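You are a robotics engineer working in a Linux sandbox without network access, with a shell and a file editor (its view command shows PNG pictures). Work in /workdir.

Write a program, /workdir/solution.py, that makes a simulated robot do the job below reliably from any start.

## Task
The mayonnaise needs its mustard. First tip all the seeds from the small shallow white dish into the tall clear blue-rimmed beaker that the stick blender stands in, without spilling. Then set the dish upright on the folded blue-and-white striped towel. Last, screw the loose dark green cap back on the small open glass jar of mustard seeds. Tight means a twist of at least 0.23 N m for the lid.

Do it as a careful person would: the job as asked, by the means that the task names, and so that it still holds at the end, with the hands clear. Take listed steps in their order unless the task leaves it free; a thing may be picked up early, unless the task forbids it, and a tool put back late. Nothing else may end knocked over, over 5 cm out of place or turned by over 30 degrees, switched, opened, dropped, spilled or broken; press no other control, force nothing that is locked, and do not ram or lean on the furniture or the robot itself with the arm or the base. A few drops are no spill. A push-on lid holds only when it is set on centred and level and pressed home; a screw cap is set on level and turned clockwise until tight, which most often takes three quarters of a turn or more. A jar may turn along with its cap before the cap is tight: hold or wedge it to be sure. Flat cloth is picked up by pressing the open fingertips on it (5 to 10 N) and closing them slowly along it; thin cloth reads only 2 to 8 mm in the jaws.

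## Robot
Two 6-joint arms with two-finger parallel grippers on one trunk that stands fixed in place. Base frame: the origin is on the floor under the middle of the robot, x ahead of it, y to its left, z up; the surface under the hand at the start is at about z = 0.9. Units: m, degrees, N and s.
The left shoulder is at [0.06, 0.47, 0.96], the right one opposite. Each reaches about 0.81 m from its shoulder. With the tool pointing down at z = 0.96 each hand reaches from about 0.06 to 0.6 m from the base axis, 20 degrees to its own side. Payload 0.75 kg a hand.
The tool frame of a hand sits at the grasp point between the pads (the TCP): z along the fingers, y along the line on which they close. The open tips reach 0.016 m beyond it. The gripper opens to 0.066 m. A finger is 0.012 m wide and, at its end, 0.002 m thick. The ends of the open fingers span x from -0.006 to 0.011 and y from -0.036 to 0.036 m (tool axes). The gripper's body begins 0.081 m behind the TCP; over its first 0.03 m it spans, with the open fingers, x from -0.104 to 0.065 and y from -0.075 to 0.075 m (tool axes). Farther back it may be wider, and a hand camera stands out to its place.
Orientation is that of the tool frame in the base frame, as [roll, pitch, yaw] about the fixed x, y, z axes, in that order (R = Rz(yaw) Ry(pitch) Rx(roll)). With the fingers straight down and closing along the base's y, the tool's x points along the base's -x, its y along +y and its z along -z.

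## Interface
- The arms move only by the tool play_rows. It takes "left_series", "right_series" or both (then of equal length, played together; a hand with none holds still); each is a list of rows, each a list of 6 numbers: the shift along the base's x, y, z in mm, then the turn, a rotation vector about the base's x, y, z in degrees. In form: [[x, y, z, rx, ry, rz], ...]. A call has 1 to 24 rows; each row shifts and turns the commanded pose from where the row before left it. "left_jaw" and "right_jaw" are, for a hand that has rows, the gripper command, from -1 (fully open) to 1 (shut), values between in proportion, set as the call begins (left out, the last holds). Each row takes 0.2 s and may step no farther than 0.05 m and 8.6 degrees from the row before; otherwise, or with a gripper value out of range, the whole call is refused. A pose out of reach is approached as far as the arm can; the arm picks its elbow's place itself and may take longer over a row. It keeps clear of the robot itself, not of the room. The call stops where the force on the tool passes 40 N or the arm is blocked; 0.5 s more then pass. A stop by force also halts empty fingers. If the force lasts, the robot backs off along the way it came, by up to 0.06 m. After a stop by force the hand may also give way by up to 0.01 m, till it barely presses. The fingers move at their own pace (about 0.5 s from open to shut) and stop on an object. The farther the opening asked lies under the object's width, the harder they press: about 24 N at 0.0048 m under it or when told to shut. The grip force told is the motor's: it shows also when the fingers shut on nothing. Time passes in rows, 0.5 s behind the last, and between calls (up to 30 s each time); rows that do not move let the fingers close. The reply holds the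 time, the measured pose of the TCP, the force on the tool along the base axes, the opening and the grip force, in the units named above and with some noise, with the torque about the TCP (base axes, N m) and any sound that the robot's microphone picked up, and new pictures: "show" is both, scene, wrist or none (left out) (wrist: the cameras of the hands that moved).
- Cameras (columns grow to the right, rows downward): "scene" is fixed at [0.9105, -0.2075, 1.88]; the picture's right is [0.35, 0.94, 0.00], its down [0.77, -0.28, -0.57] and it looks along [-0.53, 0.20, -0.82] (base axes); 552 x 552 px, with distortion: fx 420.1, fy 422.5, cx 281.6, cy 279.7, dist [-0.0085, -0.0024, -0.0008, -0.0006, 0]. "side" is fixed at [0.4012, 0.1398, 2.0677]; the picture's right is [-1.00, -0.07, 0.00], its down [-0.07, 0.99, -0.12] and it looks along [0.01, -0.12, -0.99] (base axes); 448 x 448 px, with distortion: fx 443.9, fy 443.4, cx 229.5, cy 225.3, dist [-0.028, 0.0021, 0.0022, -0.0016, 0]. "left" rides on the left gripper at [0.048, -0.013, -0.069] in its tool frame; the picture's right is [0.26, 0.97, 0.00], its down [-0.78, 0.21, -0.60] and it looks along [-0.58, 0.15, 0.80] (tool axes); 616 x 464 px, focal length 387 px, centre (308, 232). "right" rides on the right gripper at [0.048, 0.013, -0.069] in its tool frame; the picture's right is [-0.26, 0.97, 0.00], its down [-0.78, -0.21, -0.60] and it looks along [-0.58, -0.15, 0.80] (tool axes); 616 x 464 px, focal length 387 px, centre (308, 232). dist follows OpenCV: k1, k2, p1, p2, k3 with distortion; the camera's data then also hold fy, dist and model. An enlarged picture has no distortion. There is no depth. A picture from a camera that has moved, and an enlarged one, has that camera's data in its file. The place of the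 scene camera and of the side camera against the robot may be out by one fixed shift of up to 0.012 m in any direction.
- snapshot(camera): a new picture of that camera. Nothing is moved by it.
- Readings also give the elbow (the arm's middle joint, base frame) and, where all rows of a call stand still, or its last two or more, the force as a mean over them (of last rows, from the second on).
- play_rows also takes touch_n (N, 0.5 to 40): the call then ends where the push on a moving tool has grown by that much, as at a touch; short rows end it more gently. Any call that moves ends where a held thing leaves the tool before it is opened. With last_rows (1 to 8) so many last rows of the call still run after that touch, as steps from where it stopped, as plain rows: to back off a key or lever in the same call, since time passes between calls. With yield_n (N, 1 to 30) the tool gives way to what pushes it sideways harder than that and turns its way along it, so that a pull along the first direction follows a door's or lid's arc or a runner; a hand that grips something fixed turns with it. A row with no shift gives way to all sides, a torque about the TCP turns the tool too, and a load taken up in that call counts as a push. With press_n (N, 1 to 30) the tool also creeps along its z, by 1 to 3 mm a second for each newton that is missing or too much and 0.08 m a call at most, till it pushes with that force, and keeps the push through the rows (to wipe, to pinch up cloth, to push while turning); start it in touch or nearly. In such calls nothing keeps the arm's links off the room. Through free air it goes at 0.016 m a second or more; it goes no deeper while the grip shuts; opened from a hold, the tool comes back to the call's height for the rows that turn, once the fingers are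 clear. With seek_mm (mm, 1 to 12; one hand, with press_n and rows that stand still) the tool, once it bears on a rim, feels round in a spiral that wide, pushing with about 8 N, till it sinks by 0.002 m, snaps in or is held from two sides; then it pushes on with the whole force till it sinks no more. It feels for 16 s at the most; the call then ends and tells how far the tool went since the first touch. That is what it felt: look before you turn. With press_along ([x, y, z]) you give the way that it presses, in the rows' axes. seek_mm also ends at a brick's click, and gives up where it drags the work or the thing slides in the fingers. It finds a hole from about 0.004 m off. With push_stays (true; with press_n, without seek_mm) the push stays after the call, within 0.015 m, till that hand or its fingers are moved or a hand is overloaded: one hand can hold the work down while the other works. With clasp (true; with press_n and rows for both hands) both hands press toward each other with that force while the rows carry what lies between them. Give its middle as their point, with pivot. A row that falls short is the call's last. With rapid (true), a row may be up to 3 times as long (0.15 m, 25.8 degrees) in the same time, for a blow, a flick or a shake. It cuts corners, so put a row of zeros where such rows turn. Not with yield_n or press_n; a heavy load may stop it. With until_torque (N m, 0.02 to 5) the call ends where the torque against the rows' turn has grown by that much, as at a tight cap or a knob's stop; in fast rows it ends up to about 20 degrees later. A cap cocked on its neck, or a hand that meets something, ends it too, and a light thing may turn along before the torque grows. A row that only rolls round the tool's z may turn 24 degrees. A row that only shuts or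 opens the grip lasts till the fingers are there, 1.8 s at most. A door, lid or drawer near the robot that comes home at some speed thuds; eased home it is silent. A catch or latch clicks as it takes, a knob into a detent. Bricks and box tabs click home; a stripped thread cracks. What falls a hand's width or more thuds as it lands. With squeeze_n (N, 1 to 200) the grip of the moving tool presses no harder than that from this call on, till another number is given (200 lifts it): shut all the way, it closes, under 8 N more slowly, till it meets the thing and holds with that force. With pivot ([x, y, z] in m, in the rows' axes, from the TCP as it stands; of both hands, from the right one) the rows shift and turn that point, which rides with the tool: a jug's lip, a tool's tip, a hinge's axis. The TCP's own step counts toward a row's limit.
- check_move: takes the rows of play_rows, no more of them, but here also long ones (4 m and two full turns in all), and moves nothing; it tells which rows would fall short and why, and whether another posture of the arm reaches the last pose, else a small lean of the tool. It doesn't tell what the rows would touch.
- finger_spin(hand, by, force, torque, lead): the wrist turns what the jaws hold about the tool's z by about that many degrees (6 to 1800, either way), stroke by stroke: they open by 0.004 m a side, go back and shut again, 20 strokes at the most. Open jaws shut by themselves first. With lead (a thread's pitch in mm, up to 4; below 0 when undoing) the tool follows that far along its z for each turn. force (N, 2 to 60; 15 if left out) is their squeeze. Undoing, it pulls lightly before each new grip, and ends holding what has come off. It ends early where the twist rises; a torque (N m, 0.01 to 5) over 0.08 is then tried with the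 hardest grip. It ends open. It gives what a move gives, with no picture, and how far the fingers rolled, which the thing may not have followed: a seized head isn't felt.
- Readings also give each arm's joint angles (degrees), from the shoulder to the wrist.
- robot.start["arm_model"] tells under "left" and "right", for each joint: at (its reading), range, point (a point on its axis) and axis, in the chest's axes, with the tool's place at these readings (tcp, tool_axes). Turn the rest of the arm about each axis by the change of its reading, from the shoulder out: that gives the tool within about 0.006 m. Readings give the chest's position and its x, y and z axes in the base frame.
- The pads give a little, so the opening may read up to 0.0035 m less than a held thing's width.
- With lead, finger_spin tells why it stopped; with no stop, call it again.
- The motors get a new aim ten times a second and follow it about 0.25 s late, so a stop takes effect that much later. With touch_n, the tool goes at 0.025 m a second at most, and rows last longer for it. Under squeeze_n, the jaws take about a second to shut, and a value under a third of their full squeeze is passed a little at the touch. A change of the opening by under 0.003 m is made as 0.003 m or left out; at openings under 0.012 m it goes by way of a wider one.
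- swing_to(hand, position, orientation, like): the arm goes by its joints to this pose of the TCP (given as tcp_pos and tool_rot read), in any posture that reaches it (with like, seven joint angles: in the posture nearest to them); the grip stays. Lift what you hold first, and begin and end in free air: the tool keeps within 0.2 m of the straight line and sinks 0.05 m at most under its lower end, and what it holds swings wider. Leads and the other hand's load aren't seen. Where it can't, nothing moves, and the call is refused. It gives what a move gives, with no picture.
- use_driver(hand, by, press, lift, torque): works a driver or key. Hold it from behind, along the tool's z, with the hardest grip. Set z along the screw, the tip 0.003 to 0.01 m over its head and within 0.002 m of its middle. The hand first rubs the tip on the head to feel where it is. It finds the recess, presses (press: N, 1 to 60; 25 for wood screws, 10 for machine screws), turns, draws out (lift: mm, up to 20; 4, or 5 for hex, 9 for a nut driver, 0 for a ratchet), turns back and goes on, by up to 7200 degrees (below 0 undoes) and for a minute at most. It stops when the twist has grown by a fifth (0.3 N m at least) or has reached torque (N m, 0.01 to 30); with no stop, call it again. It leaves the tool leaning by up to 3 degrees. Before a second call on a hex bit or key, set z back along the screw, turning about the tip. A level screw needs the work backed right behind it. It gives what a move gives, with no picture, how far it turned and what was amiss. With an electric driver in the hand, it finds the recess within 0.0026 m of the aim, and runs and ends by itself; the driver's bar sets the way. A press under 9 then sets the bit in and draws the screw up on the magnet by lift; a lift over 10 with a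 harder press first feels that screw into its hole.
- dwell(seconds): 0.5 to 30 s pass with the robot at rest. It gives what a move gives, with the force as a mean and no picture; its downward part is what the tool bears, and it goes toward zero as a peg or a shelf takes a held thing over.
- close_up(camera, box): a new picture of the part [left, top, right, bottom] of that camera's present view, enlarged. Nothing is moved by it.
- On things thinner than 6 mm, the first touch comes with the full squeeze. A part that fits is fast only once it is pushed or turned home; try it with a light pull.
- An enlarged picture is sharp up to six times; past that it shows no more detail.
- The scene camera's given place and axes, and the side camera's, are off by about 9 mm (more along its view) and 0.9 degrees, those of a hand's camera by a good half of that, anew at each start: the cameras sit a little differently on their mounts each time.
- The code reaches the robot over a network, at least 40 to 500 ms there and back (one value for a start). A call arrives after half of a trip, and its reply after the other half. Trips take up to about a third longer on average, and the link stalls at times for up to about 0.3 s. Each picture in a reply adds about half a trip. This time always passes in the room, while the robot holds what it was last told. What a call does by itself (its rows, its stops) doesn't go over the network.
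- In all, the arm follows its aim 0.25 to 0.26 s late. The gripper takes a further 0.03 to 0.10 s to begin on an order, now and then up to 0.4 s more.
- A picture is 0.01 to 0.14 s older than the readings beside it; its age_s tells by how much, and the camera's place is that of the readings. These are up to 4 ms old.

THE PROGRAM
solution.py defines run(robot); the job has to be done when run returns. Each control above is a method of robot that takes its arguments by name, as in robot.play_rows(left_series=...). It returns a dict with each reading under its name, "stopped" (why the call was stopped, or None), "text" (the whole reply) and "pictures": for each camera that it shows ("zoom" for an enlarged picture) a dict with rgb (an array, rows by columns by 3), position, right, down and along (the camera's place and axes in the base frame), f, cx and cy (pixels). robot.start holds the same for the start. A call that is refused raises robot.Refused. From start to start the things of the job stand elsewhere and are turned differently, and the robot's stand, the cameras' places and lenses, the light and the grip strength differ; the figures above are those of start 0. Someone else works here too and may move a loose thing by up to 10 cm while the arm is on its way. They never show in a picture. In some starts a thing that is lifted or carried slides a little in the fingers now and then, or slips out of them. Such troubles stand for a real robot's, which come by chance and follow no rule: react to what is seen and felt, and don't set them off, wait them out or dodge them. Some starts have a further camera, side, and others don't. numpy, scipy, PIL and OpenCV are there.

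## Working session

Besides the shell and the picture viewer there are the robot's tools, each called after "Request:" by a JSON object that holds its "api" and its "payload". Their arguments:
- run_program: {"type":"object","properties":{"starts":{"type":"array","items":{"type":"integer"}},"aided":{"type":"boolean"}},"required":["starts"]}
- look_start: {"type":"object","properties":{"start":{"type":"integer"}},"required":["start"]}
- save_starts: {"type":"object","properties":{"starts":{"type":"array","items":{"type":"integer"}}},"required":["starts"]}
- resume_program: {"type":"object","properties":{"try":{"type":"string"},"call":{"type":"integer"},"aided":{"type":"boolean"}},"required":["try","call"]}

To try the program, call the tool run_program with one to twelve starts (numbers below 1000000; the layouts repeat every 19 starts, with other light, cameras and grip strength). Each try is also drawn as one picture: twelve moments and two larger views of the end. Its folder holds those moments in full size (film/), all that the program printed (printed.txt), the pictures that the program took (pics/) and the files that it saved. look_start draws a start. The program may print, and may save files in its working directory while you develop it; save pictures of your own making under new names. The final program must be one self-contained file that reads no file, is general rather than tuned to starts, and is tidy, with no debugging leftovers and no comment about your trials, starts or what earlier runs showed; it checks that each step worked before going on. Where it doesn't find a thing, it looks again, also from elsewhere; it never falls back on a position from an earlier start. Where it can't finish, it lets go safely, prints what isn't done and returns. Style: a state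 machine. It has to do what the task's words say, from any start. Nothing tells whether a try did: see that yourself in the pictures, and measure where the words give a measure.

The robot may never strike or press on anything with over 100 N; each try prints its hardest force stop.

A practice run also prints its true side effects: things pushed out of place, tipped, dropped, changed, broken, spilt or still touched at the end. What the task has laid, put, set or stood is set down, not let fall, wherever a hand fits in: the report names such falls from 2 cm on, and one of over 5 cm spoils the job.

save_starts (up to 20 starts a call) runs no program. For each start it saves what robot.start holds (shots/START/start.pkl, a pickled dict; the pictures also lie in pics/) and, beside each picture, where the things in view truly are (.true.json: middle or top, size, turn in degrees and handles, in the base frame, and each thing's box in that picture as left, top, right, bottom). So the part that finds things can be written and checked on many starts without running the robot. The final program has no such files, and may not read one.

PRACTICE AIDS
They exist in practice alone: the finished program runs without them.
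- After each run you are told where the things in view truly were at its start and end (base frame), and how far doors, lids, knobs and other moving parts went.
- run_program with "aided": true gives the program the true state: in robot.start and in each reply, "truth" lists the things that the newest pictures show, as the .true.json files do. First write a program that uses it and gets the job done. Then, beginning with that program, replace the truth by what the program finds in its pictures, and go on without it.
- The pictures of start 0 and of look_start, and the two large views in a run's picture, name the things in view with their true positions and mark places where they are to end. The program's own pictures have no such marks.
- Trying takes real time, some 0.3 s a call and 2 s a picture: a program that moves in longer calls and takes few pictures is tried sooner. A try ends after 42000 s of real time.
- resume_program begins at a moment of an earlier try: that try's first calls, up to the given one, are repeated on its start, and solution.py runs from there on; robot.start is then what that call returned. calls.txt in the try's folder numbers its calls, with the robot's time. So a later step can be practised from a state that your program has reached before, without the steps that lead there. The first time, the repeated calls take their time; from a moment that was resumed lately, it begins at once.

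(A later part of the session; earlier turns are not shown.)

```bash
cd /workdir && wc -l src/*.py && cat src/10_geometry.py src/15_kinematics.py
```

```text
   98 src/10_geometry.py
   96 src/15_kinematics.py
   93 src/20_view.py
  208 src/30_outline.py
   57 src/35_handcam.py
  114 src/40_finders.py
  100 src/50_world.py
  766 total
import enum
import itertools

import cv2
import numpy as np
from scipy.ndimage import gaussian_filter1d
from scipy.optimize import least_squares
from scipy.spatial.transform import Rotation

# --------------------------------------------------------------------------------------
# Geometry. A pose is a 4 x 4 matrix; lengths are in metres and angles in degrees.
# --------------------------------------------------------------------------------------

X, Y, UP = np.eye(3)
COUNTER_Z = 0.9


def norm(v):
    return np.linalg.norm(v, axis=-1)


def unit(v):
    v = np.asarray(v, float)
    return v / np.maximum(norm(v), 1e-12)[..., None]


def heading(azimuth):
    a = np.radians(azimuth)
    return np.stack([np.cos(a), np.sin(a), np.zeros_like(a)], -1)


def azimuth_of(v):
    return np.degrees(np.arctan2(v[1], v[0]))


def wrapped(angle):
    return (angle + 180.0) % 360.0 - 180.0


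def turn(vector):
    return cv2.Rodrigues(np.radians(np.asarray(vector, float)))[0]


def turn_vector(rot):
    return Rotation.from_matrix(rot).as_rotvec(degrees=True)


def angle_between(a, b):
    return np.degrees(np.arctan2(norm(np.cross(a, b)), np.dot(a, b)))


def turn_onto(a, b):
    """The shortest rotation that takes direction a to direction b."""
    return turn(unit(np.cross(a, b)) * angle_between(a, b))


def pose(place=(0, 0, 0), rot=np.eye(3)):
    result = np.zeros(np.broadcast_shapes(np.shape(place)[:-1], np.shape(rot)[:-2]) + (4, 4))
    result[..., :3, :3], result[..., :3, 3], result[..., 3, 3] = rot, place, 1
    return result


def inverse(frame):
    return pose(-frame[:3, :3].T @ frame[:3, 3], frame[:3, :3].T)


def apply(frame, points):
    return np.asarray(points) @ frame[:3, :3].T + frame[:3, 3]


def shifted(frame, shift):
    return pose(shift) @ frame


def turned_about(frame, point, rot):
    return pose(point - rot @ point, rot) @ frame


def nudged(frame, change):
    """The pose shifted by change[:3] and turned on the spot by change[3:]."""
    return pose(frame[:3, 3] + change[:3], turn(change[3:]) @ frame[:3, :3])


def change_between(a, b):
    return np.r_[b[:3, 3] - a[:3, 3], turn_vector(b[:3, :3] @ a[:3, :3].T)]


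def straight(a, b, step=0.03, step_angle=7.0):
    """Poses on the straight way from a (left out) to b."""
    change = change_between(a, b)
    count = int(np.ceil(max(norm(change[:3]) / step, norm(change[3:]) / step_angle, 1)))
    return [nudged(a, change * k / count) for k in range(1, count + 1)]


def ring(radius, height, count=48):
    return radius * heading(np.arange(count) * 360.0 / count) + height * UP


# --------------------------------------------------------------------------------------
# Kinematics. Joints: waist, shoulder, elbow, forearm roll, wrist pitch, tool roll.
# --------------------------------------------------------------------------------------

HANDS = ("left", "right")
OTHER = {"left": "right", "right": "left"}
SHOULDER = {"left": np.array([0.06, 0.47, 0.96]), "right": np.array([0.06, -0.47, 0.96])}
JOINT_SENSE = {"left": np.array([-1, 1, 1, -1, 1, -1]), "right": np.ones(6)}
UPPER_ARM, FOREARM, WRIST_TO_TCP = np.array([0.05955, 0.0, 0.3]), 0.3, 0.1998
TOOL_AT_REST = np.array([[0.0, 0, 1], [0, 1, 0], [-1, 0, 0]])
# The joints' ranges, less a reserve; the elbow is kept from straightening.
JOINT_LOW = np.array([-120.0, -70, 27, -166, -98, -166])
JOINT_HIGH = np.array([120.0, 67, 160, 166, 121, 166])
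FULL_OPENING = 0.066


def about(axis, angle):
    """Rotation matrices about the x, y or z axis (0, 1, 2), one for each angle."""
    angle = np.radians(angle)
    i, j = (axis + 1) % 3, (axis + 2) % 3
    rot = np.zeros(np.shape(angle) + (3, 3))
    rot[..., axis, axis] = 1
    rot[..., i, i] = rot[..., j, j] = np.cos(angle)
    rot[..., j, i], rot[..., i, j] = np.sin(angle), -np.sin(angle)
    return rot


def elbow_place(hand, q):
    return SHOULDER[hand] + about(2, q[..., 0]) @ about(1, q[..., 1]) @ UPPER_ARM


def tool_pose(hand, q):
    forearm = about(2, q[..., 0]) @ about(1, q[..., 1] + q[..., 2] - 90)
    tool = forearm @ about(0, q[..., 3]) @ about(1, q[..., 4]) @ about(0, q[..., 5])
    place = elbow_place(hand, q) + FOREARM * forearm[..., 0] + WRIST_TO_TCP * tool[..., 0]
    return pose(place, tool @ TOOL_AT_REST)


def tool_slopes(hand, q):
    """How the tool's pose changes with each joint, per degree."""
    here = tool_pose(hand, q)
    return np.column_stack([change_between(here, there) for there in tool_pose(hand, q + 0.1 * np.eye(6))]) * 10


def pointing(azimuth, dip, roll=0.0):
    """Tool axes with the fingers toward that azimuth, so far below level, rolled about themselves."""
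    return about(2, azimuth) @ about(1, dip) @ about(0, roll) @ TOOL_AT_REST


def postures(hand, tool):
    """Both postures that reach each tool pose, along a new first axis; NaN where out of reach."""
    wrist = tool[..., :3, 3] - WRIST_TO_TCP * tool[..., :3, 2] - SHOULDER[hand]
    span, upper = norm(wrist), norm(UPPER_ARM)
    span = np.where(span < upper + FOREARM, span, np.nan)
    crook = np.arctan2(UPPER_ARM[0], UPPER_ARM[2])
    waist = np.degrees(np.arctan2(wrist[..., 1], wrist[..., 0]))
    shoulder = np.degrees(np.arctan2(norm(wrist[..., :2]), wrist[..., 2]) - crook
                          - np.arccos(np.clip((upper ** 2 + span ** 2 - FOREARM ** 2) / (2 * upper * span), -1, 1)))
    elbow = np.degrees(np.arccos(np.clip((span ** 2 - upper ** 2 - FOREARM ** 2) / (2 * upper * FOREARM), -1, 1))
                       + crook)
    m = about(1, 90 - shoulder - elbow) @ about(2, -waist) @ tool[..., :3, :3] @ TOOL_AT_REST.T
    return np.array([np.stack([waist, shoulder, elbow,
                               np.degrees(np.arctan2(s * m[..., 1, 0], -s * m[..., 2, 0])),
                               s * np.degrees(np.arccos(np.clip(m[..., 0, 0], -1, 1))),
                               np.degrees(np.arctan2(s * m[..., 0, 1], s * m[..., 0, 2]))], -1) for s in (1, -1)])


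def in_range(q):
    return np.all((q >= JOINT_LOW) & (q <= JOINT_HIGH), axis=-1)


def strain(q):
    """How awkward a posture is: 0 at ease, about 1 close to a stop or a singularity, infinite beyond."""
    spare = np.minimum(q - JOINT_LOW, JOINT_HIGH - q).min(-1)
    cost = np.clip(1 - spare / 12, 0, 1) ** 2 + 2 * np.clip(1 - np.abs(q[..., 4]) / 22, 0, 1) ** 2
    return np.where(in_range(q), cost, np.inf)


def joint_path(hand, q, tools, reserve=0.0):
    """Postures through these tool poses, on from q without a jump; None if the arm can't follow."""
    path = []
    for pair in postures(hand, np.array(tools)).swapaxes(0, 1):
        jumps = np.abs(pair - q).max(1)
        if not jumps.min() < 40:
            return None
        q = pair[jumps.argmin()]
        path.append(q)
    path, spare = np.array(path), 3.0 - reserve
    return path if np.all((path >= JOINT_LOW - spare) & (path <= JOINT_HIGH + spare)) else None


def joint_line(a, b, step=3.0):
    count = int(np.ceil(np.abs((b - a) / [1, 1, 1, 2, 2, 2]).max() / step)) + 1
    return np.linspace(a, b, count + 1)[1:]
```

```bash
cd /workdir && cat src/20_view.py src/30_outline.py src/35_handcam.py
```

```text
# --------------------------------------------------------------------------------------
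# Pictures
# --------------------------------------------------------------------------------------


def blurred(image, sigma):
    return cv2.GaussianBlur(image, (0, 0), sigma)


def sampled(image, pixels):
    pixels = np.asarray(pixels, np.float32)
    flat = pixels.reshape(-1, pixels.shape[-2], 2)
    values = cv2.remap(image, flat, None, cv2.INTER_LINEAR, borderMode=cv2.BORDER_REPLICATE)
    return values.reshape(pixels.shape[:-1] + image.shape[2:])


class View:
    """A picture with its camera and its colour channels, balanced on the white counter."""

    def __init__(self, picture, camera=None):
        self.camera = camera
        self.joints_read = None
        axes = np.column_stack([picture["right"], picture["down"], picture["along"]])
        self.given = pose(picture["position"], Rotation.from_matrix(axes).as_matrix())
        self.frame = self.given
        self.focal = np.array([picture["f"], picture.get("fy", picture["f"])], float)
        self.centre = np.array([picture["cx"], picture["cy"]], float) - 0.5
        self.dist = picture.get("dist")
        rgb = np.asarray(picture["rgb"], np.float32)
        self.size = np.array(rgb.shape[1::-1])
        few = rgb[::4, ::4].reshape(-1, 3)
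        pale = few[few.min(1) >= 0.7 * np.percentile(few.min(1), 95)]
        unclipped = pale[pale.max(1) < 250]
        cast = np.median(unclipped if len(unclipped) > 200 else pale, axis=0) + 1
        self.colour = rgb / cast * cast.mean() / max(float(np.median(pale)), 120.0)
        self.grey = self.colour.mean(2)
        red, green, blue = cv2.split(self.colour)
        self.teal = (0.6 * green + 0.4 * blue - red) - 1.2 * np.abs(green - blue)
        self.amber = np.minimum(red - blue, 3 * np.minimum(red - green, green - blue))
        self.blue = blue - np.maximum(red, green)
        self.free = np.pad(np.ones(self.size[::-1] - 6, np.float32), 3)

    def project(self, points):
        local = apply(inverse(self.frame), points)
        xy = local[..., :2] / np.maximum(local[..., 2:], 0.005)
        return (xy + self._bend(xy)) * self.focal + self.centre

    def rays(self, pixels):
        xy = (np.asarray(pixels, float) - self.centre) / self.focal
        xy = xy - self._bend(xy - self._bend(xy))
        return unit(np.concatenate([xy, np.ones_like(xy[..., :1])], -1) @ self.frame[:3, :3].T)

    def at_height(self, pixels, z):
        rays = self.rays(pixels)
        return self.frame[:3, 3] + rays * (z - self.frame[2, 3]) / np.minimum(rays[..., 2:], -1e-3)

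    def scale_at(self, point):
        """Pixels to the metre at that point."""
        return self.focal[0] / max((point - self.frame[:3, 3]) @ self.frame[:3, 2], 0.02)

    def hide(self, polygon, margin=5):
        """Leave a part of the picture out of all fits."""
        corners = np.clip(np.round(polygon), -1e4, 1e4).astype(np.int32).reshape(-1, 2)
        cv2.fillPoly(self.free, [corners], 0.0)
        cv2.polylines(self.free, [corners], True, 0.0, 2 * margin)

    def _bend(self, xy):
        if self.dist is None:
            return 0.0
        k1, k2, p1, p2, k3 = self.dist
        x, y = np.clip(xy[..., 0], -1.2, 1.2), np.clip(xy[..., 1], -1.2, 1.2)
        r2 = x * x + y * y
        radial = r2 * (k1 + r2 * (k2 + r2 * k3))
        return np.stack([x * radial + 2 * p1 * x * y + p2 * (r2 + 2 * x * x),
                         y * radial + 2 * p2 * x * y + p1 * (r2 + 2 * y * y)], -1)


def across(image, pixels, normals, offsets):
    """The image along each normal, averaged a little along the edge."""
    places = pixels[:, None] + offsets[:, None] * normals[:, None]
    along = normals[:, None, ::-1] * [1, -1]
    return np.mean([sampled(image, places + k * along) for k in (-1.5, 0, 1.5)], axis=0)


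def peaks(response, offsets):
    """Where each row of the response is highest, finer than its steps, and how high it is."""
    rows = np.arange(len(response))
    best = response[:, 1:-1].argmax(1) + 1
    before, top, after = (response[rows, best + k] for k in (-1, 0, 1))
    fine = 0.5 * (before - after) / np.minimum(before - 2 * top + after, -1e-9)
    return offsets[best] + np.clip(fine, -1, 1) * (offsets[1] - offsets[0]), top


# --------------------------------------------------------------------------------------
# Outline fitting: the pose of a round thing of known size from one picture
# --------------------------------------------------------------------------------------


class Edge(enum.IntEnum):
    OUTER = 0       # the outermost edge of any colour
    TEAL = 1        # dark green inside
    AMBER = 2       # mustard-coloured inside
    BRIGHTER = 3    # brighter outside than inside
    DARKER = 4      # darker outside than inside
    BLUE_LINE = 5   # a thin blue line


class Shape:
    """A solid of revolution: convex parts as (profile, edge), lines as (radius, height, edge, arc)."""

    def __init__(self, radius, height, parts=(), lines=()):
        self.radius, self.height, self.lines = radius, height, lines
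        self.parts = [(np.vstack([ring(r, z, 72) for r, z in profile]), edge) for profile, edge in parts]

    def body(self, frame, count=24):
        return apply(frame, np.vstack([ring(self.radius, z, count) for z in (0, self.height)]))

    def outline(self, view, frame):
        """Points of the outline in the thing's own frame, their normals in the picture, their edges."""
        spacing = self.radius / 14 * view.scale_at(frame[:3, 3])
        hulls, pieces = [], []
        for cloud, _ in self.parts:
            pixels = view.project(apply(frame, cloud)).astype(np.float32)
            order = cv2.convexHull(pixels, returnPoints=False).ravel()
            order = np.r_[order, order[0]]
            hulls.append((cloud[order], pixels[order]))
        for (corners, pixels), (_, edge) in zip(hulls, self.parts):
            steps = np.diff(pixels, axis=0)
            lengths = np.r_[0, np.cumsum(norm(steps))]
            at = np.linspace(0, lengths[-1], int(np.clip(lengths[-1] / spacing, 30, 200)), endpoint=False)
            points = np.column_stack([np.interp(at, lengths, c) for c in corners.T])
            normals = unit(steps[np.searchsorted(lengths[:-1], at, "right") - 1])[:, ::-1] * [1, -1]
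            others = [hull for _, hull in hulls if hull is not pixels]
            bare = [all(cv2.pointPolygonTest(hull, tuple(p), False) < 0 for hull in others)
                    for p in view.project(apply(frame, points))]
            pieces.append((points[bare], normals[bare], edge))
        eye = apply(inverse(frame), view.frame[:3, 3])
        for radius, height, edge, arc in self.lines:
            points = ring(radius, height, 80)
            pixels = view.project(apply(frame, points))
            normals = unit(np.roll(pixels, -1, 0) - np.roll(pixels, 1, 0))[:, ::-1] * [1, -1]
            normals *= np.sign(np.sum(normals * (pixels - pixels.mean(0))))
            facing = points[:, :2] @ eye[:2] / radius - radius > 0.1 * norm(eye)
            shown = {"all": np.full(80, True), "top": np.full(80, eye[2] > height), "near": facing,
                     "near top": facing & (eye[2] > height)}[arc]
            pieces.append((points[shown], normals[shown], edge))
        return (np.vstack([p for p, _, _ in pieces]), np.vstack([n for _, n, _ in pieces]),
                np.concatenate([np.full(len(p), edge) for p, _, edge in pieces]))


def edge_channel(view, edge):
    """The channel that grows outward across this kind of edge, and a slope that counts as clear."""
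    if edge == Edge.TEAL:
        return view.colour[..., 0] - np.maximum(view.teal, 0), 0.025
    if edge == Edge.AMBER:
        return -np.maximum(view.amber, 0), 0.015
    if edge == Edge.BRIGHTER:
        return view.grey, 0.008
    return -view.grey, 0.006


def edge_field(view, edge, sigma):
    """Two layers whose mix, by an outline's normal, tells how well the edge shows at each pixel."""
    def slopes(image):
        image = 1.3 * (blurred(image, sigma) - blurred(image, 4 * sigma))
        return cv2.Sobel(image, -1, 1, 0) * sigma / 8, cv2.Sobel(image, -1, 0, 1) * sigma / 8

    if edge == Edge.BLUE_LINE:
        line = np.tanh((blurred(view.blue, sigma) - blurred(view.blue, 6 * sigma)) / 0.04)
        return line, 0 * line
    if edge == Edge.OUTER:
        gx, gy = slopes(view.colour)
        power = (gx * gx + gy * gy).mean(2) + 0.008 ** 2
        return (gx * gx - gy * gy).mean(2) / power, (2 * gx * gy).mean(2) / power
    channel, clear = edge_channel(view, edge)
    gx, gy = slopes(channel)
    power = np.hypot(gx, gy) + clear
    return gx / power, gy / power


def edge_mix(edge, normal):
    if edge == Edge.BLUE_LINE:
        return 1.0, 0.0
    if edge == Edge.OUTER:
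        return normal[0] ** 2 - normal[1] ** 2, 2 * normal[0] * normal[1]
    return normal


def edge_response(view, edge, pixels, normals, offsets, millimetre):
    """How clearly the edge shows at each offset along each normal; 1 is just clear."""
    def smooth(values, sigma):
        return gaussian_filter1d(values, sigma / (offsets[1] - offsets[0]), axis=1, mode="nearest")

    if edge == Edge.BLUE_LINE:
        blue = across(view.blue, pixels, normals, offsets)
        return (smooth(blue, max(1.0 * millimetre, 0.7)) - smooth(blue, max(3 * millimetre, 2))) / 0.012
    sigma = max(0.6, (0.4 if edge == Edge.BRIGHTER else 0.15) * millimetre)
    channel, clear = (view.colour, 0.008) if edge == Edge.OUTER else edge_channel(view, edge)
    slope = np.gradient(smooth(across(channel, pixels, normals, offsets), sigma), offsets, axis=1)
    slope *= max(sigma, 1.0) / clear
    if edge != Edge.OUTER:
        return slope
    strength = np.sqrt((slope ** 2).mean(2))
    first, last = (np.array([1.2 + 1.5 * sigma, 3.5 + 3 * sigma]) / (offsets[1] - offsets[0])).astype(int)
    padded = np.pad(strength, ((0, 0), (0, last)), mode="edge")
    beyond = np.max([padded[:, k:k + len(offsets)] for k in range(first, last + 1)], axis=0)
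    return strength / (0.7 + 0.6 * beyond)


class Fit:
    """A fitted pose with the share of the outline that is in view and the share of that which matches."""

    def __init__(self, frame, match, shown, information):
        self.frame, self.match, self.shown, self.information = frame, match, shown, information
        self.place, self.axis = frame[:3, 3], frame[:3, 2]


def refined(view, shape, frame, prior, spread, reaches=(3.0, 2.0, 1.2, 0.7, 0.7)):
    """Pull the outline onto the edges nearby; reaches are in millimetres at the thing."""
    millimetre = view.scale_at(apply(frame, shape.height * 0.7 * UP)) / 1000
    probes = np.diag([1e-4] * 3 + [0.05] * 3)
    for reach in reaches:
        reach = max(reach * millimetre, 1.5 * reach + 0.5)
        offsets = np.arange(-2 * reach - 3, 2 * reach + 8, 0.5)
        points, normals, edges = shape.outline(view, frame)
        pixels = view.project(apply(frame, points))
        found, strength = np.zeros((2, len(points)))
        for edge in np.unique(edges):
            these = edges == edge
            response = edge_response(view, edge, pixels[these], normals[these], offsets, millimetre)
            crest = (response >= np.roll(response, 1, 1)) & (response >= np.roll(response, -1, 1))
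            merit = crest * np.sqrt(np.maximum(response, 0)) * np.exp(-0.5 * (offsets / reach) ** 2)
            beside = np.abs(offsets - offsets[merit.argmax(1), None]) < 0.6
            found[these], strength[these] = peaks(response * beside, offsets)
        targets = pixels + normals * found[:, None]
        free = sampled(view.free, pixels) > 0.5
        trust = free * np.clip(strength - 0.5, 0, 1)

        def misses(trial):
            return np.sum((view.project(apply(trial, points)) - targets) * normals, axis=1)

        for _ in range(3):
            miss = misses(frame)
            slopes = np.column_stack([(misses(nudged(frame, p)) - miss) / p.sum() for p in probes])
            weights = trust / (1 + (miss / (0.5 * reach)) ** 2) ** 2 / max(1.5, 0.6 * millimetre) ** 2
            information = slopes.T @ (slopes * weights[:, None])
            pull = slopes.T @ (weights * miss) + change_between(prior, frame) / spread ** 2
            frame = nudged(frame, -np.linalg.solve(information + np.diag(spread ** -2.0), pull))
    close = np.abs(misses(frame)) < max(0.9, shape.radius * 22 * millimetre)
    return Fit(frame, np.sum(trust * close) / max(free.sum(), 1), free.mean(), information)


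def fitted(view, shape, guess, doubt=0.02, lean=4.0):
    """The best pose of the shape within about doubt (m) and lean (degrees) of the guess."""
    eye = view.frame[:3, 3]
    middle = apply(guess, shape.height * 0.7 * UP)
    scale = view.scale_at(middle)
    stride = max(1, int(round(scale * shape.radius / 30)))
    reach = int(np.clip(doubt * scale / stride, 4, 60))
    pad = 2 * reach + 1
    fields = {}
    for edge in np.unique(shape.outline(view, guess)[2]):
        layers = edge_field(view, edge, max(1.0, 0.0003 * scale))
        fields[edge] = [np.pad(blurred(f * view.free, stride)[::stride, ::stride], pad) for f in layers]
    sight = unit(middle - eye)
    sideways = unit(np.cross(sight, guess[:3, 2] + 1e-3 * X))
    depths = max(1, round(min(doubt / norm(middle - eye), 0.25) / 0.05))
    leans = 5.0 * np.arange(-int(lean / 4), int(lean / 4) + 1)
    candidates = []
    for depth, nod, roll in itertools.product(range(-depths, depths + 1), leans, leans):
        trial = turned_about(guess, middle, turn(nod * sideways + roll * sight))
        trial = shifted(trial, (middle - eye) * (1.05 ** depth - 1))
        points, normals, edges = shape.outline(view, trial)
        cells = np.round(view.project(apply(trial, points)) / stride).astype(int) + pad - reach
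        score = np.zeros((pad, pad), np.float32)
        for (u, v), normal, edge in zip(cells.tolist(), normals.tolist(), edges.tolist()):
            for layer, weight in zip(fields.get(edge, ()), edge_mix(edge, normal)):
                if 0 <= u <= layer.shape[1] - pad and 0 <= v <= layer.shape[0] - pad:
                    score += weight * layer[v:v + pad, u:u + pad]
        shift = (np.array(np.unravel_index(score.argmax(), score.shape))[::-1] - reach) * stride
        aside = (view.rays(view.project(middle) + shift) - sight) * norm(middle - eye) * 1.05 ** depth
        candidates.append((score.max() / len(points), shifted(trial, aside)))
    candidates.sort(key=lambda c: -c[0])
    spread = np.array([doubt] * 3 + [lean] * 3)
    fits = [refined(view, shape, trial, guess, spread) for _, trial in candidates[:4]]
    return max(fits, key=lambda fit: fit.match * np.sqrt(fit.shown))


SHAPES = {
    "cap": Shape(0.0195, 0.018, [([(0.01936, 0.0), (0.0186, 0.0165), (0.0176, 0.018)], Edge.TEAL)],
                 [(0.018, 0.0168, Edge.DARKER, "near top")]),
    "dish": Shape(0.0425, 0.03, [([(0.0236, 0.0), (0.0327, 0.008), (0.0392, 0.017), (0.0425, 0.0275),
                                   (0.0415, 0.0294)], Edge.OUTER)],
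                  [(0.0398, 0.0296, Edge.BRIGHTER, "top")]),
    "jar": Shape(0.0215, 0.1, [([(0.0197, 0.0), (0.0216, 0.003), (0.0214, 0.073), (0.0194, 0.078)], Edge.OUTER),
                               ([(0.0175, 0.08), (0.0171, 0.0985), (0.0163, 0.0998)], Edge.OUTER)],
                 [(0.0211, 0.0039, Edge.AMBER, "near")]),
    "beaker": Shape(0.053, 0.154, lines=[(0.0519, 0.153, Edge.BLUE_LINE, "all")]),
}


# --------------------------------------------------------------------------------------
# The hand cameras' true places on the tools, from the fingers' outlines
# --------------------------------------------------------------------------------------

# Corners along a finger's outline, in tool axes, with y counted outward from the jaw's face.
FINGER_OUTLINE = np.array([[12.65, 9.87, -4.0], [8.98, 0.31, 15.76], [-0.95, -0.12, 14.7],
                           [-13.35, 3.28, -20.0]]) / 1000
FINGER_REACH = {"left": 0.0011, "right": -0.0011}


def finger_outline(hand, side, width):
    return (FINGER_OUTLINE + [0, width / 2, FINGER_REACH[hand]]) * [1, side, 1]


def hide_fingers(view, hand, tool, width):
    for side in (-1, 1):
        back, tip, heel, inner = view.project(apply(tool, finger_outline(hand, side, width)))
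        outward, downward = 900 * unit(back - tip), 900 * unit(inner - heel)
        view.hide([tip + outward, tip, heel, heel + downward, heel + downward + outward])


def camera_mount(hand, nominal, shots):
    """The camera's pose in the tool frame from (view, opening) pairs, and the share of edges found."""
    spread = np.array([0.003, 0.003, 0.004, 0.3, 0.3, 0.3])
    shares = [np.linspace(0.08, 0.92, 14), np.linspace(0.25, 0.75, 6), np.linspace(0.08, 0.92, 20)]

    def outline(view, width, change):
        view.frame = nudged(nominal, change)
        pixels, normals = [], []
        for side in (-1, 1):
            corners = view.project(finger_outline(hand, side, width))
            for a, b, share in zip(corners, corners[1:], shares):
                pixels.append(a + share[:, None] * (b - a))
                normals.append(np.tile(unit(b - a)[::-1] * [-side, side], (len(share), 1)))
        return np.vstack(pixels), np.vstack(normals)

    change = np.zeros(6)
    for reach in (55, 25, 8, 3):
        offsets, edges = np.arange(-reach, reach + 0.1, 0.5), []
        for view, width in shots:
            pixels, normals = outline(view, width, change)
            grey = across(blurred(view.grey, 0.8), pixels, normals, offsets)
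            found, strength = peaks(np.gradient(grey, axis=1), offsets)
            edges.append((pixels + normals * found[:, None], strength > 0.035))

        def misses(scaled):
            result = [scaled]
            for (view, width), (targets, clear) in zip(shots, edges):
                pixels, normals = outline(view, width, scaled * spread)
                result.append(np.sum((pixels - targets) * normals, axis=1)[clear] / 0.5)
            return np.concatenate(result)

        solution = least_squares(misses, change / spread, loss="cauchy", f_scale=max(3, reach / 2))
        change = solution.x * spread
    return nudged(nominal, change), np.sum(np.abs(solution.fun[6:]) < 2) / (80 * len(shots))
```

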